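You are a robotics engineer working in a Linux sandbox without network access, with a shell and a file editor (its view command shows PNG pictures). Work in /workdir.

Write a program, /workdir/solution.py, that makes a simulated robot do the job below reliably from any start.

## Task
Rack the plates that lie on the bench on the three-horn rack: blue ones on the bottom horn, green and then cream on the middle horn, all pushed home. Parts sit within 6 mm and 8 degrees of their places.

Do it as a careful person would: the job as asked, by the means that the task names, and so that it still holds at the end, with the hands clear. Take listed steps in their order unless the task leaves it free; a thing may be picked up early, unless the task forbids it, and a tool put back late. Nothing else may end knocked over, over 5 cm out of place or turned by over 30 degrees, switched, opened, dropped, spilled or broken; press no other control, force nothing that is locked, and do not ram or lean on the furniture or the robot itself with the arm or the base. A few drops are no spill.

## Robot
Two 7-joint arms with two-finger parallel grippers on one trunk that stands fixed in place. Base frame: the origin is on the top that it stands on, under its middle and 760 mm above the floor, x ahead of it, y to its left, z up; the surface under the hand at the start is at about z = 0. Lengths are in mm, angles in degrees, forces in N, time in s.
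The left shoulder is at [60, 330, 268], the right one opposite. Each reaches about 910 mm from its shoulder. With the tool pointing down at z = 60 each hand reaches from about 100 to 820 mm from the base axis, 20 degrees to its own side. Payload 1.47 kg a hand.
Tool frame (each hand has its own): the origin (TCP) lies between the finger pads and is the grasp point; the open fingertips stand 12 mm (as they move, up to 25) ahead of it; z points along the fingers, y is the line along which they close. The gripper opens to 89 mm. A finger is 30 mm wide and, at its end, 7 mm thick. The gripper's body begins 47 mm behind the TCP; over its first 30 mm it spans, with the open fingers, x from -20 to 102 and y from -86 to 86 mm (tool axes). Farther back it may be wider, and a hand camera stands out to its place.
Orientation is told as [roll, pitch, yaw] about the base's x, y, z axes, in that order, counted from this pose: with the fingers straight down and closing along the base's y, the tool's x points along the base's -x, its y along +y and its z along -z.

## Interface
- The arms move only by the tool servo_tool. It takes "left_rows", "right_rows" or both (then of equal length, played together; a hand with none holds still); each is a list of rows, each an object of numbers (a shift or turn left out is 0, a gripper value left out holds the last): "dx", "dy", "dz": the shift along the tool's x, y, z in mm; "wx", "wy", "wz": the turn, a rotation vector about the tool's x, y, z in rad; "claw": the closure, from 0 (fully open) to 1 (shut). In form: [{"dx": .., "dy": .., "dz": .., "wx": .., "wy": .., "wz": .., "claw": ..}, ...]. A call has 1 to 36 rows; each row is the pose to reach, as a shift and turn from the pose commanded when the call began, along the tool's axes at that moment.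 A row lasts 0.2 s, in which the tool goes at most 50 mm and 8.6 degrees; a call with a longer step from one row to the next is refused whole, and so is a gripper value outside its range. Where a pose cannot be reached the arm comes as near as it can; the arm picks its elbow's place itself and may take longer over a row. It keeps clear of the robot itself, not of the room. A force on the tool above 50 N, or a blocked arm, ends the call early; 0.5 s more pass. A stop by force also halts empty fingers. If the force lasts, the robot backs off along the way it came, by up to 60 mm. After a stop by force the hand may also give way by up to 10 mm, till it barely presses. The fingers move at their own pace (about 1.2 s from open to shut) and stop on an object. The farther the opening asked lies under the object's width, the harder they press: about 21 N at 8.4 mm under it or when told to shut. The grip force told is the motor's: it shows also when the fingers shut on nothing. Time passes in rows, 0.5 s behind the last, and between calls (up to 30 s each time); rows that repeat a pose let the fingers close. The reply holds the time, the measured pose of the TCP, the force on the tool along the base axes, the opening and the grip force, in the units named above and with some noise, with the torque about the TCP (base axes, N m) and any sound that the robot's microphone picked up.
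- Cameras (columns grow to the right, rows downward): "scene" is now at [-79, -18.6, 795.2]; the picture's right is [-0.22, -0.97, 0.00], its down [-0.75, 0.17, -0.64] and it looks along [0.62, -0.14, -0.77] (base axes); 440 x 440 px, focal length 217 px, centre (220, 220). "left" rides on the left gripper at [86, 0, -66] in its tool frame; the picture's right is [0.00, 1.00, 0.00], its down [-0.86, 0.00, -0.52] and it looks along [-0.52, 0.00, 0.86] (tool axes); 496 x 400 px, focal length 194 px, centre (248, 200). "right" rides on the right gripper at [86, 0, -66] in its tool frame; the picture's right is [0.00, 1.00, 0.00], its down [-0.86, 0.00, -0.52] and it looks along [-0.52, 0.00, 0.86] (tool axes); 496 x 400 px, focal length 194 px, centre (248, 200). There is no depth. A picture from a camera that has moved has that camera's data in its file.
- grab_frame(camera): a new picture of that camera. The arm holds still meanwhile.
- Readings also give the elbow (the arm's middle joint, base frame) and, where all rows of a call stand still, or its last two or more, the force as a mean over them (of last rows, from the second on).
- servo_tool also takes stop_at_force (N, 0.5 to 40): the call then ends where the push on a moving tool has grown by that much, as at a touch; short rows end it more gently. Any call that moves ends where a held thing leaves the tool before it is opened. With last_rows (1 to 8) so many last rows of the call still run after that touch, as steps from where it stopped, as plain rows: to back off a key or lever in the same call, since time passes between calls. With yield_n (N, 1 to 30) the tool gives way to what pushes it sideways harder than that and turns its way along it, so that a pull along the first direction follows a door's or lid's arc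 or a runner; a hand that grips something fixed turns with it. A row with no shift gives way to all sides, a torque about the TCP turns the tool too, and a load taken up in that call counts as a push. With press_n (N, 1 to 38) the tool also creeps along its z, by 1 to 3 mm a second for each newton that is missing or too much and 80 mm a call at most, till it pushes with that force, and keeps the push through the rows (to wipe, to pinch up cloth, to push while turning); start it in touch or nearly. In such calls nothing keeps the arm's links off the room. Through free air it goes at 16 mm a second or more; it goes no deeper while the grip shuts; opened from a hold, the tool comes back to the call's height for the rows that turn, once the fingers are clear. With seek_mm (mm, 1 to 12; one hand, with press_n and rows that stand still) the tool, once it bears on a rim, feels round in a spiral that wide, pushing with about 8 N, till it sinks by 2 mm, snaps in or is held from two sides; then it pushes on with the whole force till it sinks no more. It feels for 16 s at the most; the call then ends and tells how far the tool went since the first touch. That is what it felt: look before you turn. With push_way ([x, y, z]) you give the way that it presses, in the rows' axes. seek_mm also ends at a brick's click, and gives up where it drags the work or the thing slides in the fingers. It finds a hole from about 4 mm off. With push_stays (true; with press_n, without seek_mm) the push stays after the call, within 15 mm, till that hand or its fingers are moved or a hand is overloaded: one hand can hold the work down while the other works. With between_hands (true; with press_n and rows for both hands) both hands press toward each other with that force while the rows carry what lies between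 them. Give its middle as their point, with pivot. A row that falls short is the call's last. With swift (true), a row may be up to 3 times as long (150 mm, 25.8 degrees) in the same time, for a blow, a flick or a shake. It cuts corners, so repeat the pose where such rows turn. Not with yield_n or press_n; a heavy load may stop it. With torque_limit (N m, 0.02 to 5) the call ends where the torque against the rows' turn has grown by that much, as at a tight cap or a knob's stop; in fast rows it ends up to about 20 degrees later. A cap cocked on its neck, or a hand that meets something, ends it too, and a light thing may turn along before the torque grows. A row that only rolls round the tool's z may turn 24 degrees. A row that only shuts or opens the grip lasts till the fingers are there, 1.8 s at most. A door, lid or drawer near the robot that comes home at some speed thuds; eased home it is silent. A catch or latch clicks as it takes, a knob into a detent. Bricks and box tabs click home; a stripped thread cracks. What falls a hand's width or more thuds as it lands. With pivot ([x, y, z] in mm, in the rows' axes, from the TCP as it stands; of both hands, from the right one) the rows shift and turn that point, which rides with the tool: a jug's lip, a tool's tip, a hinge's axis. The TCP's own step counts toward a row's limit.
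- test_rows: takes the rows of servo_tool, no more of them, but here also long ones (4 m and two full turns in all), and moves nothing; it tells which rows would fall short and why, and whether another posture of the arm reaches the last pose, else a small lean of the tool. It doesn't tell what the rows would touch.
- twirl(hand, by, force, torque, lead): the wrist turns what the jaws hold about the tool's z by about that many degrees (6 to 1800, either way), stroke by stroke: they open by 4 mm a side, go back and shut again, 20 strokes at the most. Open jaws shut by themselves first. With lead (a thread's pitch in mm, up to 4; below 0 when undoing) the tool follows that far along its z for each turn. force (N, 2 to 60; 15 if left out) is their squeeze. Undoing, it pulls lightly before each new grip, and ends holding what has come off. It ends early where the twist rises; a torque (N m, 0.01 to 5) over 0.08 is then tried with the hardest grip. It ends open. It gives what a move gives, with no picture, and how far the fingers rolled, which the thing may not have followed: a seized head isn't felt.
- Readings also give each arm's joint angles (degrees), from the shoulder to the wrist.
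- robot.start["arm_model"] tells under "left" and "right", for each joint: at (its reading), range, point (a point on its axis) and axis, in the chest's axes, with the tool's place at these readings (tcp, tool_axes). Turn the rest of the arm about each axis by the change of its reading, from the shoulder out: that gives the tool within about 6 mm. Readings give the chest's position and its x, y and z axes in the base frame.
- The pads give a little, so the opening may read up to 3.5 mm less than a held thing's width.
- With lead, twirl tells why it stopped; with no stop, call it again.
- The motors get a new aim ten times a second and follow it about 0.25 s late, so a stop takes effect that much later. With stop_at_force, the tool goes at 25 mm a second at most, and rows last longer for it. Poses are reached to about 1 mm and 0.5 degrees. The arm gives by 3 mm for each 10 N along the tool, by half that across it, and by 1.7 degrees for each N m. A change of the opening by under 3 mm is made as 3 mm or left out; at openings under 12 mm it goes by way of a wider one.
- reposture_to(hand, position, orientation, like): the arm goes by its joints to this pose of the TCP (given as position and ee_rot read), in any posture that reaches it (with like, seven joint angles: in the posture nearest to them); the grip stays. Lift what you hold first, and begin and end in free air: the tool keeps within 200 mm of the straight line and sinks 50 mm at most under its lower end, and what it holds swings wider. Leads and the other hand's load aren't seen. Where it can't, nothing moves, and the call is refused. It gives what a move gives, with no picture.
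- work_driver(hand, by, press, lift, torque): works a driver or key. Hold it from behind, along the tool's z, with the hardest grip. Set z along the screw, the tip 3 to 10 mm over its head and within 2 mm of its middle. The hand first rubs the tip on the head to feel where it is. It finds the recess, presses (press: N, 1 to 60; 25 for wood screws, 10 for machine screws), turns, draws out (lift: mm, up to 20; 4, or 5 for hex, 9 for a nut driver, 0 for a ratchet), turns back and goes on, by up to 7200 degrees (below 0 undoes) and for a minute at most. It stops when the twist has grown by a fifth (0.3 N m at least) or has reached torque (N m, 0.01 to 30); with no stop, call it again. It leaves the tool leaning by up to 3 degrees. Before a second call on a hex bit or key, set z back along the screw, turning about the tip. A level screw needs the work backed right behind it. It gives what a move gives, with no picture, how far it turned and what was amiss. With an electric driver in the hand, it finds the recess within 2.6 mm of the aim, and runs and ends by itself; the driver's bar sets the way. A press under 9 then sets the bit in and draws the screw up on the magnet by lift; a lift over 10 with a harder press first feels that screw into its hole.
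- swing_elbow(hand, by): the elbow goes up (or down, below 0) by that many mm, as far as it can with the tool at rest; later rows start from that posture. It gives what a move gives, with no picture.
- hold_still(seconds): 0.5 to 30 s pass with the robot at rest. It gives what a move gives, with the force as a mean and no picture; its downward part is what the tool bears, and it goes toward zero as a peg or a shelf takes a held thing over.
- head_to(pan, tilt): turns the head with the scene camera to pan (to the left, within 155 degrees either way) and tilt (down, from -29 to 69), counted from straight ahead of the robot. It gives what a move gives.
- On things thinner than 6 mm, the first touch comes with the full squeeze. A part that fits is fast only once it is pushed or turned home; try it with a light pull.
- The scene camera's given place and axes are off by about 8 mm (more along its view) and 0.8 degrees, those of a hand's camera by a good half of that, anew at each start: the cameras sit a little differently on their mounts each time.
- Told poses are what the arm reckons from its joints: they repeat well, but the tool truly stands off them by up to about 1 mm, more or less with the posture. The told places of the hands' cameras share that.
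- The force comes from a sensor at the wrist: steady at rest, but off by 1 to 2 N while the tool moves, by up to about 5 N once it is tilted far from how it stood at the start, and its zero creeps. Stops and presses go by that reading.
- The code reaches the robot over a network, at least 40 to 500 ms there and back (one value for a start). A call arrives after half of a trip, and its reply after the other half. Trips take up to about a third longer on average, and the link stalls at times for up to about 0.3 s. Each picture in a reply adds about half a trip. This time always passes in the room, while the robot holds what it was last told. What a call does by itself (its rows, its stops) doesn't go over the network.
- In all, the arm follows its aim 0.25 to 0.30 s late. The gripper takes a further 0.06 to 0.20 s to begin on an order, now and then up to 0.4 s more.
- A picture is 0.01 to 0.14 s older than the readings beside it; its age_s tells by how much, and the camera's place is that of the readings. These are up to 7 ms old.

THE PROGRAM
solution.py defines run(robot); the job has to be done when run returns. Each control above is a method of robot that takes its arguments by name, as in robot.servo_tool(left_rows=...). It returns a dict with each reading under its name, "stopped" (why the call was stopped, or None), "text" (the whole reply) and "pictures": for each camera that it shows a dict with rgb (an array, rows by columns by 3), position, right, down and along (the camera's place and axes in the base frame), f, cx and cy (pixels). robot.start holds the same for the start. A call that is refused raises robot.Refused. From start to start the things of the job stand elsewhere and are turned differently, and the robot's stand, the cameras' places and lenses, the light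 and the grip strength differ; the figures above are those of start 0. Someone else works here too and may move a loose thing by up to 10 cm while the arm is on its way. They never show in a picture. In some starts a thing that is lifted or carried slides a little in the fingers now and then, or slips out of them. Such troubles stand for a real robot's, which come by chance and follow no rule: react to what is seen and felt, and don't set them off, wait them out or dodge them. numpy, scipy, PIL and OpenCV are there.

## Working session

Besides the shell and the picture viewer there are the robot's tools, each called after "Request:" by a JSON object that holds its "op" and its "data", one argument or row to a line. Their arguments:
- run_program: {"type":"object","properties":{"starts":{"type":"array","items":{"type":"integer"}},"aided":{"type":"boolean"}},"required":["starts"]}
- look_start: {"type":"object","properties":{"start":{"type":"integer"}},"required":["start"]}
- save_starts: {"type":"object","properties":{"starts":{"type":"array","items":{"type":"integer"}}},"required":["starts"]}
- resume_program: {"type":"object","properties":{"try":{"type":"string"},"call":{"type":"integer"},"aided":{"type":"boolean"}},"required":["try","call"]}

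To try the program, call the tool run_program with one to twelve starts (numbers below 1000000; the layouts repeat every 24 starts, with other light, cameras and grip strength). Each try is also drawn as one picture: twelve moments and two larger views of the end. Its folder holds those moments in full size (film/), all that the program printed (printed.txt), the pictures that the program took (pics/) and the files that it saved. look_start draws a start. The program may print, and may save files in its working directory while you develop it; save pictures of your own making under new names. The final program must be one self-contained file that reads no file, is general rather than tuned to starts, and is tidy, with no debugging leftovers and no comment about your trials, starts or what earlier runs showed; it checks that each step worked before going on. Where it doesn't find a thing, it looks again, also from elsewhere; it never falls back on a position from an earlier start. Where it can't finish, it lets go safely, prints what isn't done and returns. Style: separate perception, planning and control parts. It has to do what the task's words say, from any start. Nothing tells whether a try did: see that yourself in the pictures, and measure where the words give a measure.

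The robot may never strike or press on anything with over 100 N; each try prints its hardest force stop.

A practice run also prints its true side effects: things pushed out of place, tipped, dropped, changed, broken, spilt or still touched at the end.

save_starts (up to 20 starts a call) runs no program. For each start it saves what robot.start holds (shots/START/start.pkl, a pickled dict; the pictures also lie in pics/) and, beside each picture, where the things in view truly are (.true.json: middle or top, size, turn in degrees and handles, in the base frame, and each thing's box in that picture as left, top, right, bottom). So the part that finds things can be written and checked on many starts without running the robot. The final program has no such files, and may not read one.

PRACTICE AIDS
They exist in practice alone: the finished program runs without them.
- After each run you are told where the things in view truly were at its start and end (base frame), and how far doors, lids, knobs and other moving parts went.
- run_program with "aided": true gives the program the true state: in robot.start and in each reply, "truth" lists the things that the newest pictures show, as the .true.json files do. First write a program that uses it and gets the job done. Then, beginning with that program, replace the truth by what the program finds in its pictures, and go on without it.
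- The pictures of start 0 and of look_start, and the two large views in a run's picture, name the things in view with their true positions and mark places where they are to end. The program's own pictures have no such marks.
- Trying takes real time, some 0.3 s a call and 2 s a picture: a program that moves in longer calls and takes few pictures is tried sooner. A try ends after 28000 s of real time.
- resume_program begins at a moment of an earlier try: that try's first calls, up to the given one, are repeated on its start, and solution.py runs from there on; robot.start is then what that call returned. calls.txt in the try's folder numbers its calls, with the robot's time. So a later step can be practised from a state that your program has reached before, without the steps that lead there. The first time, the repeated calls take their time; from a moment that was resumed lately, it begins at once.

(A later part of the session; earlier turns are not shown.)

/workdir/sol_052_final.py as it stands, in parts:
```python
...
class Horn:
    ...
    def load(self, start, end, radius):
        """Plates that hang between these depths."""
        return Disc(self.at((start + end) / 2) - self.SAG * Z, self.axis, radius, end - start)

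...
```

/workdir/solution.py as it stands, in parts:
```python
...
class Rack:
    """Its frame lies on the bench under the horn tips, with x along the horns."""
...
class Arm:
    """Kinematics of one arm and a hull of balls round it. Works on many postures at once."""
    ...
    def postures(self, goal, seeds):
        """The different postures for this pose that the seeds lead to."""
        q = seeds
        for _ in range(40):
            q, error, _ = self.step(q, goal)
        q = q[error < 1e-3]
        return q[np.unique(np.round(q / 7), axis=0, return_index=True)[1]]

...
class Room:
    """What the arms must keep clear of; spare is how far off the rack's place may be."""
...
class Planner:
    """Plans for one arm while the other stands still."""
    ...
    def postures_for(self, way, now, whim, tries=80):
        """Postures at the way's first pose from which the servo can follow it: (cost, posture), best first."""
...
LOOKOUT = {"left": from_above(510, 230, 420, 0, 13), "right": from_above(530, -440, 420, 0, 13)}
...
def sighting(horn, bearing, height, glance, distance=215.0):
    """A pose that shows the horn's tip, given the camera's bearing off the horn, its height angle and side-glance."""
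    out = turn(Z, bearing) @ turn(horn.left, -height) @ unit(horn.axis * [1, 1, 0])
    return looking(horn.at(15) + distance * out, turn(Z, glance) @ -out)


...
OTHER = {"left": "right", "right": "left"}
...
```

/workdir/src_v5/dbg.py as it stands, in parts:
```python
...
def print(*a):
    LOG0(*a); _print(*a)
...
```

```bash
cd /workdir && cat src/d_body.py src/b_rack.py
```

```text
# ======================================================================================
# Control: the robot's motions
# ======================================================================================

OTHER = {"left": "right", "right": "left"}


class Body:
    """The robot's controls in terms of poses, with the latest readings."""

    ROWS = 36
    HOP = 50.0              # most degrees that a joint turns in one change of posture

    def __init__(self, robot):
        self.robot, self.reading = robot, dict(robot.start)
        self.arms = {hand: Arm(robot.start, hand) for hand in OTHER}
        self.room = Room()
        self.rng = np.random.default_rng(0)

    def pose(self, hand):
        R = Rotation.from_euler("xyz", self.reading[f"{hand}_ee_rot"], degrees=True).as_matrix() @ TOOL_DOWN
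        return Pose(np.array(self.reading[f"{hand}_position"]), R)

    def joints(self, hand):
        return np.array(self.reading[f"{hand}_joint angles"])

    def opening(self, hand):
        return self.reading[f"{hand}_finger_gap"]

    def force(self, hand):
        return np.array(self.reading[f"{hand}_contact_force"])

    def squeezing(self, hand):
        return self.reading[f"{hand}_grip_force"] > 4

    def picture(self, camera):
        return self.robot.grab_frame(camera=camera)["pictures"][camera]

    def turn_head(self, pan, tilt):
        self.reading.update(self.robot.head_to(pan=pan, tilt=tilt))

    def rest(self, seconds=0.5):
        self.reading.update(self.robot.hold_still(seconds=seconds))

    def _play(self, hand, rows, **options):
        """Plays the rows; tells whether they ran to their end."""
        try:
            self.reading.update(self.robot.servo_tool(**{f"{hand}_rows": rows}, **options))
        except self.robot.Refused as refusal:
            raise Setback(f"a move of the {hand} hand was refused ({refusal})") from refusal
        return not self.reading["stopped"]

    def _rows(self, hand, poses):
        now = self.pose(hand)
        return [dict(zip(("dx", "dy", "dz", "wx", "wy", "wz"),
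                         map(float, [*(pose.p - now.p) @ now.R, *Rotation.from_matrix(now.R.T @ pose.R).as_rotvec()])))
                for pose in poses]

    def grip(self, hand, opening):
        """Opens or shuts the fingers to this width; 0 squeezes."""
        self._play(hand, [{"claw": float(np.clip(1 - opening / FULL_OPENING, 0, 1))}] * 2)

    def glide(self, hand, way, speed=150.0):
        """Takes the tool through these poses with a soft start and stop.

        Tells whether it got there, which it does not where a thing comes away from the fingers."""
        step = speed * 0.2
        ahead = sweep([self.pose(hand)] + list(way), step / 4, min(8.0, step / 5) / 4)
        while ahead:
            most = 4 * (self.ROWS - 6)
            count = int(np.ceil(len(ahead) / np.ceil(len(ahead) / most)))
            part, ahead = ahead[:count], ahead[count:]
            picks, at = [], 0
            while at < count:
                at += min(4, len(picks) + 1, max(1, int(np.sqrt(2 * (count - at)))), count - at)
                picks.append(part[at - 1])
            if not self._play(hand, self._rows(hand, picks)):
                if "left the tool" in self.reading["stopped"]:
                    return False
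                raise Setback(f"the {hand} hand ran into something")
        return True

    def feel(self, hand, way, force, speed=25.0):
        """Goes slowly through these poses until the push has grown by this force; tells whether it did."""
        way = [self.pose(hand)] + list(way)
        length = sum(np.linalg.norm(b.p - a.p) for a, b in zip(way, way[1:]))
        ahead = sweep(way, np.clip(length / (self.ROWS - len(way)), speed * 0.2, 40), 7.0)
        return not all(self._play(hand, self._rows(hand, ahead[at:at + self.ROWS]), stop_at_force=float(force))
                       for at in range(0, len(ahead), self.ROWS))

    def tap(self, hand, direction, step, roll):
        """Eases the tool off and brings it back, a step farther and rolled a little; tells whether that worked.

        The arm follows this more finely than it does a small step alone."""
        along = direction @ self.pose(hand).R
        return self._play(hand, [dict(zip(("dx", "dy", "dz", "wz"), map(float, [*(step - eased) * along, roll])))
                                 for eased in (4, 4, 0, 0, 0)])

    def _hop(self, hand, q):
        pose = self.arms[hand].pose(q)
        angles = Rotation.from_matrix(pose.R @ TOOL_DOWN).as_euler("xyz", degrees=True)
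        self.reading.update(self.robot.reposture_to(hand=hand, position=pose.p.tolist(),
                                                    orientation=angles.tolist(), like=q.tolist()))

    def _repose(self, hand, path):
        """Takes the arm through these postures by its joints, as far as it keeps to them."""
        for a, b in zip(path, path[1:]):
            for q in np.linspace(a, b, int(np.ceil(np.abs(b - a).max() / self.HOP)) + 1)[1:]:
                before = self.joints(hand)
                try:
                    self._hop(hand, q)
                    if self.reading["stopped"]:
                        self._hop(hand, before)
                        raise Setback(f"something blocks the {hand} arm")
                except self.robot.Refused:
                    return
                planned, reached = self.arms[hand].balls(np.array([q, self.joints(hand)]), Arm.hand_balls(0))[0]
                if np.linalg.norm(planned - reached, axis=1).max() > 25:
                    return

    def approach(self, hand, ways, hand_margin=10.0):
        """Brings the empty hand to the start of the handiest of these ways, in a posture that can follow it."""
        for attempt in range(5):
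            planner = Planner(self.arms[hand], self.room, self.arms[OTHER[hand]], self.joints(OTHER[hand]),
                              self.opening(hand), self.rng, hand_margin)
            choice = planner.choose(ways, self.joints(hand), whim=10.0 * attempt)
            if choice is None:
                break
            way, path = choice
            self._repose(hand, path)
            if self.pose(hand).is_at(way[0]) and np.isfinite(planner.rate(self.joints(hand)[None], way, slack=7)[0]):
                return way
        raise OutOfReach(f"the {hand} arm has no free way")
def darker(change):
    """Rates the change of colour out of a dark thing."""
    return change.mean(axis=-1)


def rack_traces(view, rack, reach):
    """The edges found for the post, the three horns and the yellow and grey plates that the rack already bears."""
    eye, top, bottom = view.eye().p, rack.horns["top"], rack.horns["bottom"]
    middle = rack.frame.point(Rack.POST_TOP * [1, 1, 0.5])
    girth = Rack.POST_WIDTH / 2 * np.abs(unit((eye - middle) * [1, 1, 0]) @ rack.frame.R).sum() - 1.0
    parts = [(Disc(middle, Z, girth, Rack.POST_TOP[2], 1.0), 30, darker),
             (top.load(120.5, 156.5, 87.5), 120, lambda change: change @ (-0.5, -0.5, 1.0)),
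             (bottom.load(130.5, 156.5, 115.0), 60, lambda change: np.abs(darker(change)))]
    parts += [(horn.disc, 50, darker) for horn in rack.horns.values()]
    traces = []
    for part, count, strength in parts:
        points, normals = part.outline(eye, count)
        rays = points[:, None] + np.arange(0, 250, 6)[:, None] * unit(eye - points)[:, None]
        free = np.min([other.distance(rays).min(axis=1) for other, _, _ in parts if other is not part], axis=0) > 2
        traces.append(Trace.follow(view, points[free], normals[free], reach, strength, 8.0))
    return traces


def spot_rack(view):
    """Roughly where the rack stands: its post's dark top shows against the wall, with yellow beside it."""
    origins = np.stack(np.meshgrid(np.arange(150, 651, 6.0), np.arange(-850, -350, 12.0), np.arange(-24, 25, 6.0)),
                       axis=-1).reshape(-1, 3)
    tops = origins + Rack.POST_TOP
    ahead = unit((tops - view.eye().p) * [1, 1, 0])
    left = np.cross(Z, ahead)
    girth = Rack.POST_WIDTH / 2 * np.abs(ahead).sum(axis=1, keepdims=True)

    def seen(points):
        pixels = view.project(np.array(points))
        return view.colours(pixels) * view.shows(pixels)[..., None]

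    def contrast(points, outward):
        outside, inside = (seen(np.array(points) + side * outward).mean(axis=(0, 2)) + 5 for side in (7, -7))
        return (outside - inside) / (outside + inside)

    sides = [contrast([tops + side * girth * left - drop * Z for drop in (12, 25, 38)], side * left)
             for side in (1, -1)]
    cap = contrast([tops + 25 * ahead + share * girth * left for share in (-0.6, 0, 0.6)], Z)
    rim = [Rack([0, 0]).horns["top"].at(138) + 80 * turn(X, angle) @ Z for angle in range(0, 360, 20)]
    red, green, blue = np.moveaxis(seen([origins + point for point in rim]) + 5, -1, 0)
    yellow = np.mean((green > 2 * blue) & (red > 0.9 * green) & (red < 1.5 * green) & (red > 60), axis=0)
    score = np.min(sides + [cap], axis=0) + 0.3 * np.sqrt(yellow) - (origins[:, 2] / 100) ** 2
    return Rack(origins[score.argmax(), :2]) if score.max() > 0.4 else None


def fit_rack(views, rack, reaches, mount_leeway):
    """The rack where its outlines fit these views of one camera, and the share of the edges that agree with it."""
    mount = views[0].mount
    for reach in reaches:
        traces = [trace for view in views for trace in rack_traces(view.remounted(mount), rack, reach)]

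        def misses(v):
            shift, twist = np.r_[v[:2], 0], np.radians(v[2]) * Z
            return np.concatenate([trace.misses(shift + np.cross(twist, trace.points - rack.frame.p), v[3:])
                                   for trace in traces])

        def doubts(v):
            return np.r_[(rack.yaw + v[2]) / 5, (v[3:] - views[0].mount) / mount_leeway]

        v = robust_fit(lambda v: np.r_[misses(v), np.tile(doubts(v) / 5, 25)], np.r_[np.zeros(3), mount], reach / 5)
        agreement = np.sum(np.abs(misses(v)) < 1.0) / max(50, sum(trace.sought for trace in traces))
        rack, mount = Rack(rack.frame.p[:2] + v[:2], rack.yaw + v[2]), v[3:]
    return rack, agreement


def find_rack(views):
    """The rack, to within about 15 mm, from views of a camera that is not calibrated; None if it does not show."""
    rough = spot_rack(views[0])
    if rough is None:
        return None
    ahead = unit((rough.frame.point(Rack.POST_TOP) - views[0].eye().p) * [1, 1, 0])
    fits = [fit_rack(views, Rack(rough.frame.p[:2] + farther * ahead[:2]), (8, 5, 3, 2), RAW_MOUNT)
            for farther in (-40, 0, 40)]
    return max(fits, key=lambda fit: fit[1])[0]


def fit_held_plate(view, kind, centre, normal):
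    """The middle of a plate that shows edge-on between the fingers, and the share of its outline that fits."""
    def strength(change):
        return -change @ kind.hue if reach > 4 else np.linalg.norm(change, axis=-1)

    for reach in (24, 12, 6, 3, 2):
        points, normals = Disc(centre, normal, kind.radius, kind.thickness).outline(view.eye().p, 240)
        trace = Trace.follow(view, points, normals, reach, strength, 4.0)

        def misses(v):
            return trace.misses(v[:3] + np.cross(np.radians(v[3:]), trace.points - centre))

        v = robust_fit(lambda v: np.r_[misses(v), v[:3] / 100, v[3:] / 2], np.zeros(6), reach / 6)
        agreement = np.sum(np.abs(misses(v)) < 1.0) / max(50, trace.sought)
        centre, normal = centre + v[:3], Rotation.from_rotvec(np.radians(v[3:])).apply(normal)
    return centre, agreement


def find_held_plate(view, kind, centre, normal):
    """Where the pinched plate's middle is, which may have slid down from there; None if it does not show."""
    centre, agreement = max((fit_held_plate(view, kind, centre - slid * Z, normal) for slid in (0, 10, 20)),
                            key=lambda fit: fit[1])
    return centre if agreement > 0.5 else None


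def find_stack_face(view, kind, horn):
    """How far behind the horn's tip the face of its outermost plate is; None if that does not show near its seat."""
    depth = horn.seat
    for reach in (14, 7, 3, 2):
        points, normals = horn.load(depth, depth + kind.thickness, kind.radius).outline(view.eye().p, 240)
        front = normals @ horn.axis > 0.2
        trace = Trace.follow(view, points[front], normals[front], reach, lambda change: -change @ kind.hue, 2.0)
        deeper, = robust_fit(lambda v: np.r_[trace.misses(-v * horn.axis), v / 100], np.zeros(1), reach / 6)
        depth += deeper
    agreement = np.sum(np.abs(trace.misses(-deeper * horn.axis)) < 1.5) / max(30, trace.sought)
    return depth if agreement > 0.25 else None
```

```bash
cd /workdir && cat src/c_plan.py | sed -n 1,256p
```

```text
# ======================================================================================
# Planning: arm postures and free ways
# ======================================================================================


class Arm:
    """Kinematics of one arm and a hull of balls round it. Works on many postures at once."""

    def __init__(self, start, hand):
        model = start["arm_model"][hand]
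        chest = Pose(np.array(start["chest position"]), np.array(start["chest axes"]).T)
        self.at = np.array(model["at"])
        self.low, self.high = np.array(model["range"]).T
        self.points = np.array([chest.point(p) for p in model["point"]])
        self.axes = unit(np.array(model["axis"]) @ chest.R.T)
        self.tool = Pose(chest.point(model["tcp"]), chest.R @ np.array(model["tool_axes"]).T)
        self.cross = np.array([np.cross(np.eye(3), axis) for axis in self.axes])
        self.shoulder = self.points[0]
        self.link_balls = self._link_balls(1 if hand == "left" else -1)

    def _link_balls(self, side):
        """Rows of (link, x, y, z, radius). The links bend out along the joints' axes; the arms mirror each other."""
        shoulder, elbow, wrist, flange = self.points[[1, 3, 5, 6]]
        upper, z = unit(self.points[2] - shoulder), self.tool.R[:, 2]
        fore = self.axes[4] * np.sign(self.axes[4] @ (wrist - elbow))
        bend = wrist - 268 * fore
        a2, a4, a6 = side * self.axes[[1, 3, 5]]
        balls = [(1, shoulder - 70 * a2, 62), (1, shoulder + 110 * upper - 70 * a2, 62),
                 (1, shoulder + 120 * upper, 58), (1, shoulder + 190 * upper, 54),
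                 (2, (shoulder + 230 * upper + elbow) / 2, 54), (2, elbow - 15 * a4, 58), (2, elbow + 35 * a4, 54),
                 (3, elbow + 78 * a4, 58), (3, (elbow + bend) / 2 + 80 * a4, 52), (3, bend + 75 * a4, 58),
                 (3, bend + 30 * a4, 54), (3, bend - 8 * a4, 56), (3, wrist - 215 * fore, 50),
                 (3, wrist - 165 * fore, 48), (4, wrist - 120 * fore + 15 * a6, 48),
                 (4, wrist - 65 * fore + 55 * a6, 42), (4, wrist + 48 * a6, 48), (5, wrist - 12 * a6, 50),
                 (5, flange - 100 * z, 50), (5, flange - 50 * z, 47), (5, flange, 45)]
        return np.array([[link, *centre, radius] for link, centre, radius in balls])

    @staticmethod
    def hand_balls(opening):
        """Rows of (x, y, z, radius) in the tool frame: body, camera, knuckles and, the last four, fingers."""
        side = opening / 2
        pairs = [(20, -85, 38), (side * 0.6 + 38, -58, 22), (side + 10, -28, 18),
                 (side + 3, fingertip(opening) - 13, 15)]
        return np.array([(0, 0, -120, 44), (45, 0, -78, 28), (84, 0, -66, 26)]
                        + [(0, sign * y, z, radius) for y, z, radius in pairs for sign in (-1, 1)], float)

    def _links(self, q):
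        """Each link's turn and shift from its place in the model."""
        angle = np.radians(np.atleast_2d(q) - self.at)[:, :, None, None]
        own = np.eye(3) + np.sin(angle) * self.cross + (1 - np.cos(angle)) * (self.cross @ self.cross)
        own_shift = self.points - np.einsum("njab,jb->nja", own, self.points)
        R, t = own.copy(), own_shift.copy()
        for j in range(1, 7):
            t[:, j] = t[:, j - 1] + np.einsum("nab,nb->na", R[:, j - 1], own_shift[:, j])
            R[:, j] = R[:, j - 1] @ own[:, j]
        return R, t

    def pose(self, q):
        R, t = self._links(q)
        return Pose(R[0, 6] @ self.tool.p + t[0, 6], R[0, 6] @ self.tool.R)

    def balls(self, q, hand):
        """Middles, radii and links of the arm's balls and of the given balls in the tool frame."""
        R, t = self._links(q)
        link = np.r_[self.link_balls[:, 0], np.full(len(hand), 6)].astype(int)
        centres = np.vstack([self.link_balls[:, 1:4], self.tool.p + hand[:, :3] @ self.tool.R.T])
        radii = np.r_[self.link_balls[:, 4], hand[:, 3]]
        return np.einsum("nmab,mb->nma", R[:, link], centres) + t[:, link], radii, link

    def step(self, q, goal):
        """The least joint motion toward the goal; also the error before it and the Jacobian."""
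        R, t = self._links(q)
        tcp = R[:, 6] @ self.tool.p + t[:, 6]
        axes = np.einsum("njab,jb->nja", R, self.axes)
        arms = tcp[:, None] - np.einsum("njab,jb->nja", R, self.points) - t
        J = np.concatenate([np.cross(axes, arms) / 300, axes], axis=2).transpose(0, 2, 1)
        twist = Rotation.from_matrix(goal.R @ (R[:, 6] @ self.tool.R).transpose(0, 2, 1)).as_rotvec()
        error = np.c_[(goal.p - tcp) / 300, twist]
        Jt = J.transpose(0, 2, 1)
        change = (Jt @ np.linalg.solve(J @ Jt + 1e-3 * np.eye(6), error[:, :, None]))[:, :, 0]
        change /= np.maximum(1, np.abs(change).max(axis=1, keepdims=True) / 0.35)
        return np.clip(q + np.degrees(change), self.low, self.high), np.linalg.norm(error, axis=1), J

    def postures(self, goal, seeds):
        """The different postures for this pose that the seeds lead to."""
        q = seeds
        for _ in range(40):
            q, error, _ = self.step(q, goal)
        q = q[error < 1e-3]
        return q[np.unique(np.round(q / 7), axis=0, return_index=True)[1]]

    def follow(self, q, poses):
        """The postures through which the servo takes the arm, and how much ease each start leaves.

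        Ease is the least room to a joint's limit or a singular posture, in about degrees."""
        trail, ease = [], np.full(len(q), np.inf)
        for pose in poses:
            for _ in range(3):
                q, error, J = self.step(q, pose)
            room = np.minimum(q - self.low, self.high - q).min(axis=1)
            nimble = 150 * np.linalg.svd(J, compute_uv=False)[:, -1]
            ease = np.minimum(ease, np.where(error < 4e-3, np.minimum(room, nimble), -1))
            trail.append(q)
        return np.stack(trail, axis=1), ease


class Room:
    """What the arms must keep clear of; spare is how far off the rack's place may be."""

    FIXTURES = (((-90, -40, 0), (45, 40, 860)),                 # the head's mast
                ((-900, 440, 0), (900, 1200, 170)),             # the ends of the bench, where other things stand
                ((-900, -1200, 0), (100, -490, 220)),
                ((-900, -1200, 0), (560, -800, 40)))
    RACK_BOXES = (((-246, -39, 0), (-169, 39, 770)), ((-295, -92, 0), (-125, 92, 20)),      # post and foot
                  ((-32, 173, 120), (-22, 267, 234)),                                       # the sign and its bracket
                  ((-200, 208, 155), (-25, 224, 190)), ((-205, 0, 155), (-185, 224, 190)))

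    def __init__(self, rack=None, spare=0.0):
        base = Pose(np.zeros(3), np.eye(3))
        self.solids = [Box(base, np.array(low), np.array(high)) for low, high in self.FIXTURES]
        if rack is None:
            return
        self.solids += [Box(rack.frame, np.array(low) - spare, np.array(high) + spare) for low, high in self.RACK_BOXES]
        for name, horn in rack.horns.items():
            for depth, radius in zip((0, horn.seat, Rack.SEAT[name]), (Horn.RADIUS, *Rack.LOAD[name])):
                self.solids.append(horn.load(depth - spare, Horn.LENGTH, radius + spare))

    def distance(self, points):
        return np.min([solid.distance(points) for solid in self.solids], axis=0)


class Planner:
    """Plans for one arm while the other stands still."""

    PLATE_TOPS = 20.0
    MARGIN = 14.0
    EASE = 14.0

    def __init__(self, arm, room, other, other_q, opening, rng, hand_margin):
        self.arm, self.room, self.rng, self.hand_margin = arm, room, rng, hand_margin
        self.hand = Arm.hand_balls(opening)
        centres, radii, _ = other.balls(other_q, Arm.hand_balls(FULL_OPENING))
        columns = [a.shoulder - Z * drop for a in (arm, other) for drop in (0, 70, 140, 210)]
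        self.fixed = np.vstack([centres[0], columns]), np.r_[radii, [60] * len(columns)]

    def _gaps(self, q):
        """For each posture, each ball's distance to the room, the other arm and the arm itself."""
        centres, radii, link = self.arm.balls(q, self.hand)
        gaps = np.minimum(self.room.distance(centres), centres[..., 2] - self.PLATE_TOPS)
        inner, fore = link <= 2, link == 3
        for chosen, others, other_radii in ((link >= 3, *self.fixed),
                                            (inner, self.fixed[0][:-8], self.fixed[1][:-8]),
                                            (link >= 5, centres[:, None, inner], radii[inner]),
                                            (link == 6, centres[:, None, fore], radii[fore] - 10)):
            apart = np.linalg.norm(centres[:, chosen, None] - others, axis=-1) - other_radii
            gaps[:, chosen] = np.minimum(gaps[:, chosen], apart.min(axis=2))
        return gaps - radii

    def clearance(self, q):
        return self._gaps(q).min(axis=1)

    def rate(self, q, way, slack=0.0):
        """For each posture, the cost of following the way from it by the servo; infinite where it can't."""
        trail, ease = self.arm.follow(q, [way[0]] + sweep(way, 35, 9))
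        gaps = self._gaps(trail.reshape(-1, 7)).reshape(*trail.shape[:2], -1).min(axis=1)
        links, hand = gaps[:, :-len(self.hand)].min(axis=1), gaps[:, -len(self.hand):-4].min(axis=1)
        twisted = np.maximum(0, np.abs(trail[..., [2, 4]]).max(axis=1) - [35, 70]) @ [0.4, 0.1]
        cost = 0.06 * np.maximum(0, 55 - links) ** 2 + np.maximum(0, 30 - hand) + 2 * np.maximum(0, 30 - ease) + twisted
        room = np.min([links - self.MARGIN, hand - self.hand_margin, ease - self.EASE], axis=0)
        return np.where(room > -slack, cost, np.inf)

    def postures_for(self, way, now, whim, tries=80):
        """Postures at the way's first pose from which the servo can follow it: (cost, posture), best first."""
        toward = way[0].p - self.arm.shoulder
        upright = np.array([bearing_of(toward), 0, 0, 90, 0, 60, 0])
        seeds = np.vstack([now, upright + self.rng.uniform(-1, 1, (tries, 7)) * [50, 40, 70, 50, 150, 70, 170]])
        q = self.arm.postures(way[0], np.clip(seeds, self.arm.low, self.arm.high))
        if len(q):
            q = q[(self.clearance(q) > self.MARGIN) & (np.abs(q[:, 2]) < 100) & (q[:, 5] > 0)]
        if not len(q):
            return []
        cost = self.rate(q, way) + np.linalg.norm((q - now) * [1, 1, 1, 1, 0.7, 0.7, 0.4], axis=1) / 8
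        cost += self.rng.uniform(0, whim, len(q))
        return [(cost[i], q[i]) for i in np.argsort(cost) if np.isfinite(cost[i])]

    def choose(self, ways, now, whim):
        """The handiest of these ways and the postures that lead to its start, or None; whim blurs the costs."""
        options = [(cost, k, q) for k, way in enumerate(ways) for cost, q in self.postures_for(way, now, whim)[:2]]
        for margin in (2 * self.MARGIN, self.MARGIN / 2):
            for _, k, q in sorted(options, key=lambda option: option[0])[:4]:
                path = self.route(now, q, margin)
                if path is not None:
                    return ways[k], path
        return None

    def route(self, start, goal, margin):
        """Postures from start to goal between which the joints can move straight, or None."""
        ends = np.array([start, goal])
        at_ends = self._gaps(ends) - 2

        def free(a, b):
            """No ball comes nearer to anything than it is at the ends, and farther from these it keeps the margin.

            The first ball is left out, since the shoulder only turns on the spot."""
            q = np.linspace(a, b, int(np.abs(b - a).max() / 2.0) + 2)
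            from_ends = np.abs(q[:, None] - ends).max(axis=2)[..., None]
            wanted = (at_ends + 0.4 * np.maximum(0, from_ends - 5)).min(axis=1)
            return bool((self._gaps(q) > np.minimum(wanted, margin))[:, 1:].all())

        if free(start, goal):
            return [start, goal]
        path = self._connect(start, goal, free)
        if path is None:
            return None
        for _ in range(3):
            path = [q for a, b in zip(path, path[1:]) for q in (a, (a + b) / 2)] + [goal]
            short, at = [start], 0
            while at < len(path) - 1:
                at = next((k for k in range(len(path) - 1, at + 1, -1) if free(path[at], path[k])), at + 1)
                short.append(path[at])
            path = short
        return path

    def _connect(self, start, goal, free):
        """Grows a tree of postures from either end until the two meet."""
        trees = [([start], [None]), ([goal], [None])]
        low = np.maximum(np.minimum(start, goal) - 70, self.arm.low + 8)
        high = np.minimum(np.maximum(start, goal) + 70, self.arm.high - 8)

        def grow(tree, target):
            nodes, parents = tree
            near = int(np.argmin(np.linalg.norm(np.array(nodes) - target, axis=1)))
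            reach = np.linalg.norm(target - nodes[near])
            new = nodes[near] + (target - nodes[near]) * min(1.0, 35 / max(reach, 1e-6))
            if not free(nodes[near], new):
                return False
            nodes.append(new)
            parents.append(near)
            return True

        def branch(tree):
            at, path = len(tree[0]) - 1, []
            while at is not None:
                path.append(tree[0][at])
                at = tree[1][at]
            return path

        for attempt in range(1500):
            mine, other = trees[attempt % 2], trees[1 - attempt % 2]
            if grow(mine, self.rng.uniform(low, high)):
                while grow(other, mine[0][-1]):
                    if np.allclose(other[0][-1], mine[0][-1]):
                        return branch(trees[0])[::-1] + branch(trees[1])[1:]
        return None
```

```bash
cd /workdir && ls shots | tr '\n' ' ' | head -c 600; echo; ls shots/10 shots/10/pics 2>/dev/null; cat t32.py | head -50; grep -n "class Rack" -A32 src/a_base.py
```

```text
0 1 10 1000 1001 1002 1003 1004 1005 1006 1007 1008 1009 1010 1011 1012 1013 1014 1015 1016 1017 1018 1019 1020 1021 1022 1023 1024 1025 1026 1027 1028 1029 1030 1031 1032 1033 1034 1035 1036 1037 1038 1039 104 11 12 13 14 15 16 17 18 19 2 20 21 22 23 3 4 5 6 7 8 9 
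shots/10:
pics
start.pkl

shots/10/pics:
000_left.json
000_left.png
000_left.true.json
000_right.json
000_right.png
000_right.true.json
000_scene.json
000_scene.png
000_scene.true.json
import pickle,glob,re,json,sys,numpy as np,cv2
from solution import *
def pic(f):
    j=json.load(open(f+'.json')); j['rgb']=cv2.imread(f+'.png')[...,::-1]; return j
d='runs/052_start154/pics/'
print(json.load(open(d+'002_scene.json')).keys())
for a,b in (('002','004'),)+tuple([tuple(sorted(f[-13:-10] for f in glob.glob(d+'*_scene.png'))[3:5])]):
    r=find_rack([View(pic(d+a+'_scene'),np.zeros(6),False),View(pic(d+b+'_scene'),np.zeros(6),False)]); print(a,b,r.frame.p,r.yaw)
print(sorted(f.split('/')[-1] for f in glob.glob(d+'0[4-9]*.png')))
227:class Rack:
228-    """Its frame lies on the bench under the horn tips, with x along the horns."""
229-
230-    TIP_HEIGHT = {"bottom": 154.4, "middle": 394.3, "top": 610.0}
231-    SEAT = {"bottom": 132.0, "middle": 158.0, "top": 121.0}
232-    LOAD = {"bottom": (95.0, 115.0), "middle": (80.0, 40.0), "top": (88.0, 88.0)}     # radii before and behind that
233-    RISE = 3.0
234-    POST_TOP = np.array([-207.0, 0.0, 765.0])
235-    POST_WIDTH = 74.0
236-
237-    def __init__(self, xy, yaw=0.0):
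238-        self.frame, self.yaw = Pose(np.array([*xy, 0.0]), turn(Z, yaw)), yaw
239-        axis = self.frame.R @ turn(Y, -self.RISE) @ X
240-        self.horns = {name: Horn(self.frame.point([0, 0, z]), axis, self.SEAT[name])
241-                      for name, z in self.TIP_HEIGHT.items()}
242-
243-
244-class Setback(Exception):
245-    """A step did not work out."""
246-
247-
248-class OutOfReach(Setback):
249-    """An arm has no way to do a step."""
250-
251-
252-def persist(step, tries=3):
253-    for remaining in reversed(range(tries)):
254-        try:
255-            return step()
256-        except Setback as setback:
257-            if not remaining:
258-                raise
259-            print(f"Trying again: {setback}.")
```

```bash
cd /workdir && python3 - <<'E'
import json,glob
for s in range(24):
    t=json.load(open(f'shots/{s}/pics/000_scene.true.json'))
    if s==0: print(json.dumps(t)[:1500])
    items=t if isinstance(t,list) else t.get('things',t)
    for it in items:
        if 'rack' in json.dumps(it)[:60] and 'plate' not in it.get('name',''):
            print(s,{k:it[k] for k in it if k not in('box',)}); break
E
```

```text
{"time_s": 0.0, "things": [{"name": "two-kilo weight plate", "centre": [465.0, -37.0, 10.0], "size": [190.0, 190.0, 19.0], "yaw": 87.0, "tilt": 0, "foot_top_z": [0.0, 19.0], "box": [176, 222, 220, 260]}, {"name": "two-kilo weight plate", "centre": [475.0, -482.0, 10.0], "size": [190.0, 190.0, 19.0], "yaw": 87.0, "tilt": 0, "foot_top_z": [0.0, 19.0], "box": [270, 203, 312, 237]}, {"name": "two-kilo weight plate", "centre": [460.0, -251.0, 10.0], "size": [190.0, 190.0, 19.0], "yaw": 90.0, "tilt": 0, "foot_top_z": [0.0, 19.0], "box": [224, 214, 266, 250]}, {"name": "one-kilo weight plate", "centre": [478.0, 193.0, 8.0], "size":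 [160.0, 160.0, 15.0], "yaw": 88.0, "tilt": 0, "foot_top_z": [0.0, 15.0], "box": [125, 233, 164, 266]}, {"name": "one-kilo weight plate", "centre": [661.0, 170.0, 8.0], "size": [160.0, 160.0, 15.0], "yaw": 87.0, "tilt": 0, "foot_top_z": [0.0, 15.0], "box": [131, 204, 165, 230]}, {"name": "one-kilo weight plate", "centre": [705.0, -191.0, 8.0], "size": [160.0, 160.0, 15.0], "yaw": 94.0, "tilt": 0, "foot_top_z": [0.0, 15.0], "box": [204, 186, 235, 209]}, {"name": "one-kilo weight plate", "centre": [682.0, -543.0, 8.0], "size": [160.0, 160.0, 15.0], "yaw": 99.0, "tilt": 0, "foot_top_z": [0.0, 15.0], "box": [269, 178, 300, 200]}, {"name": "half-kilo weight plate", "centre": [468.0, -677.0, 6.0], "size": [135.0, 135.0, 12.0], "yaw": 87.0, "tilt": 0, "foot_top_z": [0.0, 13.0]}, {"name": "half-kilo weight plate", "centre": [657.0, -22.0, 6.0], "size": [135.0, 135
```

```bash
cd /workdir && python3 - <<'E'
import json,glob
names=set()
for s in range(24):
    for cam in ('scene','right','left'):
        t=json.load(open(f'shots/{s}/pics/000_{cam}.true.json'))
        for it in t['things']:
            names.add(it['name'])
            if 'rack' in it['name'] or 'horn' in it['name']: print(s,cam,it['name'],it.get('centre'),it.get('yaw'))
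print(names)
E
ls runs/052_start154 runs/052_start154/* | head -30; grep -h -i "rack" runs/051_start14*/printed.txt | head -20
```

```text
{'five-kilo weight plate', 'loading pin', 'one-and-a-half-kilo weight plate', 'half-kilo weight plate', 'check scale', 'one-kilo weight plate', 'two-kilo weight plate'}
runs/052_start154/calls.txt
runs/052_start154/film.png
runs/052_start154/printed.txt
runs/052_start154/solution.py

runs/052_start154:
calls.txt
film
film.png
pics
printed.txt
solution.py

runs/052_start154/film:
00_0s.png
01_40s.png
02_103s.png
03_163s.png
04_318s.png
05_486s.png
06_666s.png
07_821s.png
08_1125s.png
09_1384s.png
10_1803s.png
11_1915s.png

runs/052_start154/pics:
000_left.json
000_left.png
Racked 3 blue, 4 green, 4 cream.
Racked 3 blue, 4 green, 4 cream.
Racked 3 blue, 4 green, 4 cream.
Racked 3 blue, 4 green, 4 cream.
Racked 3 blue, 4 green, 4 cream.
Racked 3 blue, 4 green, 4 cream.
```

```bash
cd /workdir && head -c 1500 runs/051_start144/calls.log 2>/dev/null | head -8; ls runs/051_start144; grep -h -i "^rack\|RACK" runs/04[4-6]*/calls.log runs/051*/calls.log 2>/dev/null | head -30; cat src/x_dev.py; python3 - <<'E'
import json
for s in range(24):
    for cam in ('scene','right'):
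        t=json.load(open(f'/workdir/shots/{s}/pics/000_{cam}.true.json'))
        for it in t['things']:
            if it['name'] in('one-and-a-half-kilo weight plate',): print(s,cam,it['centre']); break
E
```

```text
  #1 head_to {}
  #2 grab_frame {'camera': 'scene'}
  #3 head_to {}
  #4 grab_frame {'camera': 'scene'}
@@ rack [ 375.7 -609.     0. ] 0.14 [(True, 132.0), (True, 158.0), (True, 121.0)]
  #5 repos l t7.1 p[402.2,38.8,400.7] e[-4.5,-1.0,60.2] F[0.2,-0.2,-0.4] T[0.04,0.03,0.02] g88.8/0.0 q[47,-8,-5,98,-3,86,-78]  
  #6 repos l t9.1 p[467.5,127.4,411.2] e[-6.8,5.8,120.0] F[0.4,-0.2,0.0] T[0.04,0.05,0.04] g88.8/0.0 q[44,-10,-14,100,-5,82,-30]  
  #7 repos l t11.0 p[509.8,230.4,419.4] e[-0.2,13.0,-179.9] F[0.1,0.2,-0.3] T[0.0,0.01,0.04] g88.8/0.1 q[32,-12,-15,102,-7,78,18]  
calls.log
calls.txt
film
film.png
log.pkl
pics
printed.txt
solution.py
@@ rack [ 434.7 -602.2    0. ] -0.02 [(True, 132.0), (True, 158.0), (True, 121.0)]
@@ rack [ 426.4 -600.9    0. ] -0.41 [(True, 132.0), (True, 158.0), (True, 121.0)]
@@ rack [ 428.4 -599.8    0. ] 0.56 [(True, 132.0), (True, 158.0), (True, 121.0)]
@@ rack [ 428.4 -599.8    0. ] 0.56 [(False, 112.6), (True, 158.0), (True, 121.0)]
@@ rack [ 428.4 -599.8    0. ] 0.56 [(False, 92.5), (True, 158.0), (True, 121.0)]
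@@ rack [ 428.4 -599.8    0. ] 0.56 [(False, 72.4), (True, 158.0), (True, 121.0)]
@@ rack [ 428.4 -599.8    0. ] 0.56 [(False, 72.4), (False, 142.5), (True, 121.0)]
@@ rack [ 428.4 -599.8    0. ] 0.56 [(False, 72.4), (False, 126.4), (True, 121.0)]
@@ rack [ 428.4 -599.8    0. ] 0.56 [(False, 72.4), (False, 110.3), (True, 121.0)]
@@ rack [ 428.4 -599.8    0. ] 0.56 [(False, 72.4), (False, 94.2), (True, 121.0)]
@@ rack [ 428.4 -599.8    0. ] 0.56 [(False, 72.4), (False, 81.4), (True, 121.0)]
@@ rack [ 428.4 -599.8    0. ] 0.56 [(False, 72.4), (False, 68.6), (True, 121.0)]
@@ rack [ 428.4 -599.8    0. ] 0.56 [(False, 72.4), (False, 55.8), (True, 121.0)]
@@ rack [ 428.4 -599.8    0. ] 0.56 [(False, 72.4), (False, 43.0), (True, 121.0)]
Racked 3 blue, 4 green, 4 cream.
@@ rack [ 380.7 -607.4    0. ] 0.17 [(True, 132.0), (True, 158.0), (True, 121.0)]
@@ rack [ 375.4 -602.1    0. ] -0.32 [(True, 132.0), (True, 158.0), (True, 121.0)]
@@ rack [ 375.7 -599.5    0. ] 0.12 [(True, 132.0), (True, 158.0), (True, 121.0)]
@@ rack [ 375.7 -599.5    0. ] 0.12 [(False, 109.8), (True, 158.0), (True, 121.0)]
@@ rack [ 375.7 -599.5    0. ] 0.12 [(False, 89.7), (True, 158.0), (True, 121.0)]
@@ rack [ 375.7 -599.5    0. ] 0.12 [(False, 69.6), (True, 158.0), (True, 121.0)]
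@@ rack [ 375.7 -599.5    0. ] 0.12 [(False, 69.6), (False, 140.6), (True, 121.0)]
@@ rack [ 375.7 -599.5    0. ] 0.12 [(False, 69.6), (False, 124.5), (True, 121.0)]
@@ rack [ 375.7 -599.5    0. ] 0.12 [(False, 69.6), (False, 108.4), (True, 121.0)]
@@ rack [ 375.7 -599.5    0. ] 0.12 [(False, 69.6), (False, 92.3), (True, 121.0)]
@@ rack [ 375.7 -599.5    0. ] 0.12 [(False, 69.6), (False, 70.3), (True, 121.0)]
@@ rack [ 375.7 -599.5    0. ] 0.12 [(False, 69.6), (False, 57.5), (True, 121.0)]
@@ rack [ 375.7 -599.5    0. ] 0.12 [(False, 69.6), (False, 44.7), (True, 121.0)]
Racked 3 blue, 4 green, 3 cream.
Not done: 1 of the cream plates not racked.


import pickle, traceback
_plain_run = run
class DScout(Scout):
    log=[]
    def view(s,camera,above_fingers=True):
        v=super().view(camera,above_fingers); r=s.body.robot
        s.log.append(dict(n=r.n,cam=camera,tag='band' if not above_fingers else '',truth=r.truth,mount=s.mounts[camera].copy(),pose={h:(s.body.pose(h).p,s.body.pose(h).R) for h in OTHER}))
        pickle.dump(s.log,open('log.pkl','wb')); return v
    def set_rack(s,rack,spare=0.0):
        super().set_rack(rack,spare); LOG0('@@ rack',rack.frame.p,round(rack.yaw,2),[(h.bare,round(float(h.seat),1)) for h in rack.horns.values()])
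        if not spare: LOG0('@@ mounts',s.mounts['left'].round(2).tolist(),s.mounts['right'].round(2).tolist())
    def survey(s,thorough=False):
        p=super().survey(thorough); LOG0('@@ survey',thorough,[(q.kind.name[0],*np.round(q.xy).astype(int).tolist()) for q in p]); return p
    def offset_of(s,plate,hand):
        o=super().offset_of(plate,hand); LOG0('@@ hover',hand,plate.kind.name,plate.xy,o[1],'offset',o[0]); return o
    def plate_in_hand(s,kind):
        h=super().plate_in_hand(kind); LOG0('@@ held',kind.name,'slip',s.body.pose('right').R@(h-pinched_middle(kind))); return h
class DHands(Hands):
    def push(s,kind,horn,depth,slack,limit):
        r=super().push(kind,horn,depth,slack,limit); LOG0('@@ push',kind.name,'aim',round(depth,1),'reached',np.round(r,1)); return r
_fsf=find_stack_face
def find_stack_face(v,k,h):
    d=_fsf(v,k,h); LOG0('@@ face',k.name,d if d is None else round(d-h.seat,1)); return d
class DAim(Aim):
    def learn(s,offset,passed):
        LOG0('@@ aim',offset.tolist(),bool(passed)); super().learn(offset,passed)
Scout,Hands,Aim=DScout,DHands,DAim
def run(robot):
    _plain_run(Spy(robot))
0 scene [248.0, -600.0, 601.0]
0 right [248.0, -600.0, 601.0]
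1 scene [248.0, -600.0, 601.0]
1 right [248.0, -600.0, 601.0]
2 scene [248.0, -600.0, 601.0]
2 right [248.0, -600.0, 601.0]
3 scene [248.0, -600.0, 601.0]
3 right [248.0, -600.0, 601.0]
4 scene [248.0, -600.0, 601.0]
4 right [248.0, -600.0, 601.0]
6 scene [248.0, -600.0, 601.0]
6 right [248.0, -600.0, 601.0]
9 scene [248.0, -600.0, 601.0]
9 right [248.0, -600.0, 601.0]
10 scene [298.0, -600.0, 601.0]
10 right [298.0, -600.0, 601.0]
11 scene [248.0, -600.0, 601.0]
11 right [248.0, -600.0, 601.0]
12 scene [248.0, -600.0, 601.0]
12 right [248.0, -600.0, 601.0]
13 scene [248.0, -600.0, 601.0]
13 right [248.0, -600.0, 601.0]
15 scene [248.0, -600.0, 601.0]
15 right [248.0, -600.0, 601.0]
18 scene [248.0, -600.0, 601.0]
18 right [248.0, -600.0, 601.0]
19 scene [248.0, -600.0, 601.0]
19 right [248.0, -600.0, 601.0]
20 scene [248.0, -600.0, 601.0]
20 right [248.0, -600.0, 601.0]
21 scene [248.0, -600.0, 601.0]
21 right [248.0, -600.0, 601.0]
22 scene [248.0, -600.0, 601.0]
22 right [248.0, -600.0, 601.0]
23 scene [248.0, -600.0, 601.0]
23 right [248.0, -600.0, 601.0]
```

```bash
cd /workdir && cat > t33.py <<'E'
import pickle,numpy as np
from solution import *
st=pickle.load(open('shots/10/start.pkl','rb'))
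arms={h:Arm(st,h) for h in OTHER}
rng=np.random.default_rng(0)
def q_at(h,pose):
    q=arms[h].postures(pose,np.array([[32,-12,-15,102,-7,78,18]] if h=='left' else [[-32,-12,15,102,7,78,-18.]],float)); return q[0]
ql,qr=q_at('left',LOOKOUT['left']),q_at('right',LOOKOUT['right'])
cands=[(55,-15,15,270),(70,-15,10,270),(85,-15,5,260),(55,-15,15,235),(55,0,15,270),(40,-15,20,270),(70,-25,10,250)]
print(cands)
for x in (315,328,345,365,378,395,415,428,436,445,455):
  for y in (-612,-590):
    rack=Rack([x,y]); row=[]
    for c in cands:
        pl=Planner(arms['right'],Room(rack,12),arms['left'],ql,89,rng,10.0)
        o=pl.postures_for([sighting(rack.horns['top'],*c)],qr,0)
        row.append('%4.0f(%2d,q4 %3.0f)'%(o[0][0],len(o),o[0][1][3]) if o else '      ---      ')
    print(x,y,*row)
E
python3 t33.py; grep -n "reposture\|grab" runs/052_start154/calls.txt | sed -n 20,60p | cut -c1-230
```

```text
[(55, -15, 15, 270), (70, -15, 10, 270), (85, -15, 5, 260), (55, -15, 15, 235), (55, 0, 15, 270), (40, -15, 20, 270), (70, -25, 10, 250)]
315 -612   13(22,q4  91)   11(22,q4 107)   10(21,q4 122)   12(24,q4  96)   14(19,q4  66)   15(14,q4  73)   12(25,q4 121)
315 -590   13(23,q4  90)   11(24,q4 105)   10(21,q4 119)   13(20,q4  94)   14(26,q4  64)   15(21,q4  72)   12(20,q4 119)
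328 -612   13(22,q4  88)   11(19,q4 105)   10(21,q4 120)   12(27,q4  93)   14(20,q4  63)   15(23,q4  69)   12(21,q4 119)
328 -590   14(20,q4  87)   11(25,q4 103)   10(15,q4 118)   14(23,q4  92)   15(23,q4  60)   16(24,q4  67)   12(20,q4 117)
345 -612   14(24,q4  85)   11(21,q4 102)   10(24,q4 118)   13(19,q4  89)   15(22,q4  57)   16(18,q4  63)   12(18,q4 116)
345 -590   14(17,q4  83)   12(18,q4 100)   10(17,q4 116)   14(20,q4  88)   16(26,q4  54)   16(26,q4  61)   12(20,q4 114)
365 -612   14(21,q4  80)   12(22,q4  98)   10(21,q4 115)   13(18,q4  85)   22(22,q4  49)   16(28,q4  55)   12(26,q4 112)
365 -590   15(25,q4  78)   12(22,q4  96)   10(24,q4 113)   14(20,q4  83)   28(22,q4  46)   17(22,q4  53)   13(24,q4 111)
378 -612   15(21,q4  76)   12(28,q4  96)   10(19,q4 113)   14(25,q4  81)   35(22,q4  42)   26(22,q4  48)   12(20,q4 110)
378 -590   15(24,q4  74)   13(23,q4  94)   11(23,q4 111)   14(24,q4  80)   44(19,q4  38)   30(22,q4  45)   13(28,q4 108)
395 -612   15(24,q4  71)   13(28,q4  92)   10(22,q4 110)   14(23,q4  77)       ---         68( 2,q4  40)   13(21,q4 107)
395 -590   16(22,q4  69)   13(23,q4  90)   11(20,q4 108)   15(33,q4  75)       ---             ---         13(27,q4 105)
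415 -612   16(25,q4  64)   13(27,q4  88)   11(25,q4 107)   15(22,q4  71)       ---             ---         13(21,q4 103)
415 -590   16(27,q4  62)   14(33,q4  86)   11(28,q4 105)   15(25,q4  69)       ---             ---         14(31,q4 101)
428 -612   16(27,q4  59)   14(25,q4  85)   11(21,q4 105)   15(27,q4  67)       ---             ---         14(28,q4 100)
428 -590   16(20,q4  57)   14(20,q4  83)   11(21,q4 103)   16(19,q4  65)       ---             ---         14(30,q4  98)
436 -612   16(24,q4  56)   14(26,q4  83)   11(20,q4 104)   15(25,q4  64)       ---             ---         14(27,q4  98)
436 -590   16(23,q4  53)   14(25,q4  81)   11(22,q4 101)   16(26,q4  62)       ---             ---         14(25,q4  97)
445 -612   19(23,q4  52)   14(29,q4  81)   11(26,q4 102)   16(24,q4  61)       ---             ---         14(20,q4  96)
445 -590   24(24,q4  49)   15(27,q4  79)   12(25,q4 100)   16(26,q4  59)       ---             ---         14(28,q4  95)
455 -612   29(28,q4  46)   14(26,q4  78)   11(24,q4 100)   16(23,q4  57)       ---             ---         14(28,q4  94)
455 -590   36(26,q4  43)   15(26,q4  76)   12(28,q4  98)   16(26,q4  54)       ---             ---         15(24,q4  93)
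25:25 36.6 s reposture_to
27:27 37.8 s grab_frame
28:28 39.9 s reposture_to
29:29 41.7 s reposture_to
31:31 42.9 s grab_frame
32:32 47.1 s reposture_to
33:33 49.1 s reposture_to
35:35 50.4 s grab_frame
36:36 52.7 s reposture_to
37:37 54.1 s reposture_to
39:39 55.3 s grab_frame
40:40 57.1 s reposture_to
41:41 58.8 s reposture_to
43:43 60.0 s grab_frame
44:44 61.5 s reposture_to
45:45 62.9 s reposture_to
47:47 64.1 s grab_frame
48:48 66.0 s reposture_to
49:49 67.6 s reposture_to
50:50 69.2 s reposture_to
51:51 70.8 s reposture_to
52:52 72.1 s reposture_to
54:54 73.3 s grab_frame
55:55 77.8 s reposture_to
56:56 79.4 s reposture_to
57:57 81.0 s reposture_to
59:59 83.1 s grab_frame
61:61 84.7 s grab_frame
62:62 87.8 s reposture_to
63:63 89.4 s reposture_to
64:64 91.1 s reposture_to
65:65 92.7 s reposture_to
67:67 94.0 s grab_frame
68:68 95.5 s reposture_to
69:69 97.7 s reposture_to
71:71 98.9 s grab_frame
72:72 100.7 s reposture_to
73:73 103.1 s reposture_to
75:75 104.3 s grab_frame
76:76 106.2 s reposture_to
78:78 107.4 s grab_frame
```

```bash
cd /workdir && cat src/x_prep.py src/dbg.py; grep -h "@@ rack" runs/051*/calls.log | grep "(True, 132.0)" | awk 'NR%3==0'
```

```text
import pickle
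class AJob(Job):
    def __init__(s,robot):
        super().__init__(robot); s.r=robot; s.log=[]
    def view(s,camera):
        v=super().view(camera); s.tag=getattr(s,'tag','')
        s.log.append(dict(n=s.r.n,cam=camera,tag=s.tag,truth=s.r.truth,mount=s.mounts[camera].copy(),pose={h:(s.body.pose(h).p,s.body.pose(h).R) for h in OTHER}))
        pickle.dump(s.log,open('log.pkl','wb')); return v
    def find_rack(s):
        T=s.r.truth; rx=np.mean([t['centre'][0] for t in T if t['name'].startswith('two')]); rx=376+50*round((rx-466)/50)
        s.tag='head'
        for pan,tilt in((-60,55),(-60,25)): s.body.turn_head(pan,tilt); s.view('scene')
        Y_=[t['centre'][0] for t in s.r.truth if t['name'].startswith('five')]
        if Y_: rx=Y_[0]+143
        s.set_rack(Rack.at(rx,-600,0),10); s.tag='cal'
    def measure_rack(s):
        print('@@ mounts',s.mounts['left'].round(2).tolist(),s.mounts['right'].round(2).tolist())
        s.tag='head2'; s.view('scene'); s.tag='rack'
        s.views_from('right',rack_sightings(s.rack))
        s.set_rack(s.rack); s.tag='work'
    def true_plate(s,p): return min((t for t in s.r.truth if 'plate' in t['name']),key=lambda t:np.linalg.norm(np.array(t['centre'])-p))
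    def offset_of(s,plate,hand):
        o=super().offset_of(plate,hand); t=s.true_plate(plate.centre); print('@@ hover',hand,plate.kind.name,plate.xy,'offset',o[:2],'err',(plate.centre+o-t['centre'])[:2]); return o
    def plate_in_hand(s,kind):
        s.tag='band '+kind.name; s.body.rest(); s.view('right'); s.tag='work'; P=s.body.pose('right'); t=s.true_plate(P.p); held=(np.array(t['centre'])-P.p)@P.R
        n=pinch(kind,np.zeros(3),X); print('@@ held',kind.name,held,'slip',(held-(-n.p)@n.R)@n.R.T,'tilt',t['tilt'],'yaw',t['yaw']); return held
    def note_push(s,kind,horn,short):
        s.tag='push'; s.view('right'); s.tag='work'; t=s.true_plate(horn.at(horn.seat-kind.thickness)); print('@@ push',kind.name,'short',short,t['centre'],t['tilt'],t['yaw'],'F',s.body.force('right'))
def run(robot):
    global print
    print=LOG0
    job=AJob(Spy(robot))
    try: job.prepare(); job.park('right')
    except Setback as e: _print('@@ SETBACK',e)
    job.body.turn_head(150,-25); job.body.picture('scene')
np.set_printoptions(precision=1,suppress=True,linewidth=220)
_F=open('calls.log','w')
def LOG(*a): LOG0(*a)
_print=print
def print(*a):
    LOG0(*a); _print(*a)
def LOG0(*a): _print(*a,file=_F,flush=True)
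class Spy:
    """development only: logs each call"""
    def __init__(s,robot,quiet=False):
        s.r=robot; s.start=robot.start; s.Refused=robot.Refused; s.n=0; s.truth=robot.start.get('truth'); s.quiet=quiet
    def __getattr__(s,name):
        f=getattr(s.r,name)
        def call(**kw):
            try: r=f(**kw)
            except s.Refused as e:
                LOG('  REFUSED',name,e); raise
            s.n+=1
            if r.get('truth'): s.truth=r['truth']
            hs=[h for h in('left','right') if kw.get('hand')==h or h+'_rows' in kw] or (['left','right'] if name=='hold_still' else [])
            opt={k:v for k,v in kw.items() if k in('stop_at_force','press_n','yield_n','camera')}
            if name=='hold_still': hs=['right']
            if not hs: LOG(f'  #{s.n} {name} {opt}')
            for k in hs:
                LOG(f"  #{s.n} {name[:5]}{len(kw.get(k+'_rows',[])) or ''} {k[0]} t{r['time_s']} p{r[k+'_position']} e{np.round(r[k+'_ee_rot'],1).tolist()} F{r[k+'_contact_force']} T{r[k+'_torque']} g{r[k+'_finger_gap']}/{r[k+'_grip_force']} q{np.round(r[k+'_joint angles']).astype(int).tolist()} {opt or ''} {'STOP '+r['stopped'][11:75] if r['stopped'] else ''}".replace(', ',','))
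            extra=[l for l in r['text'].split('\n') if 'joints allow' not in l and l!='taken' and 'changed by as much as was asked' not in l and not l.startswith(('left_','right_','chest','head','time_s','truth'))]
            if extra: LOG('     !',extra)
            return r
        return call
    def near(s,p):
        x=min(s.truth,key=lambda x:np.linalg.norm(np.array(x['centre'])-p)); LOG('   truth',x['name'][:8],x['centre'],'tilt',x['tilt'],'yaw',x['yaw']); return x
@@ rack [ 375.5 -598.9    0. ] -0.0 [(True, 132.0), (True, 158.0), (True, 121.0)]
@@ rack [ 375.7 -599.2    0. ] 0.03 [(True, 132.0), (True, 158.0), (True, 121.0)]
@@ rack [ 377.  -599.9    0. ] 0.46 [(True, 132.0), (True, 158.0), (True, 121.0)]
@@ rack [ 377.3 -599.     0. ] 0.4 [(True, 132.0), (True, 158.0), (True, 121.0)]
@@ rack [ 377.6 -600.2    0. ] 0.33 [(True, 132.0), (True, 158.0), (True, 121.0)]
@@ rack [ 326.6 -600.1    0. ] 0.51 [(True, 132.0), (True, 158.0), (True, 121.0)]
```

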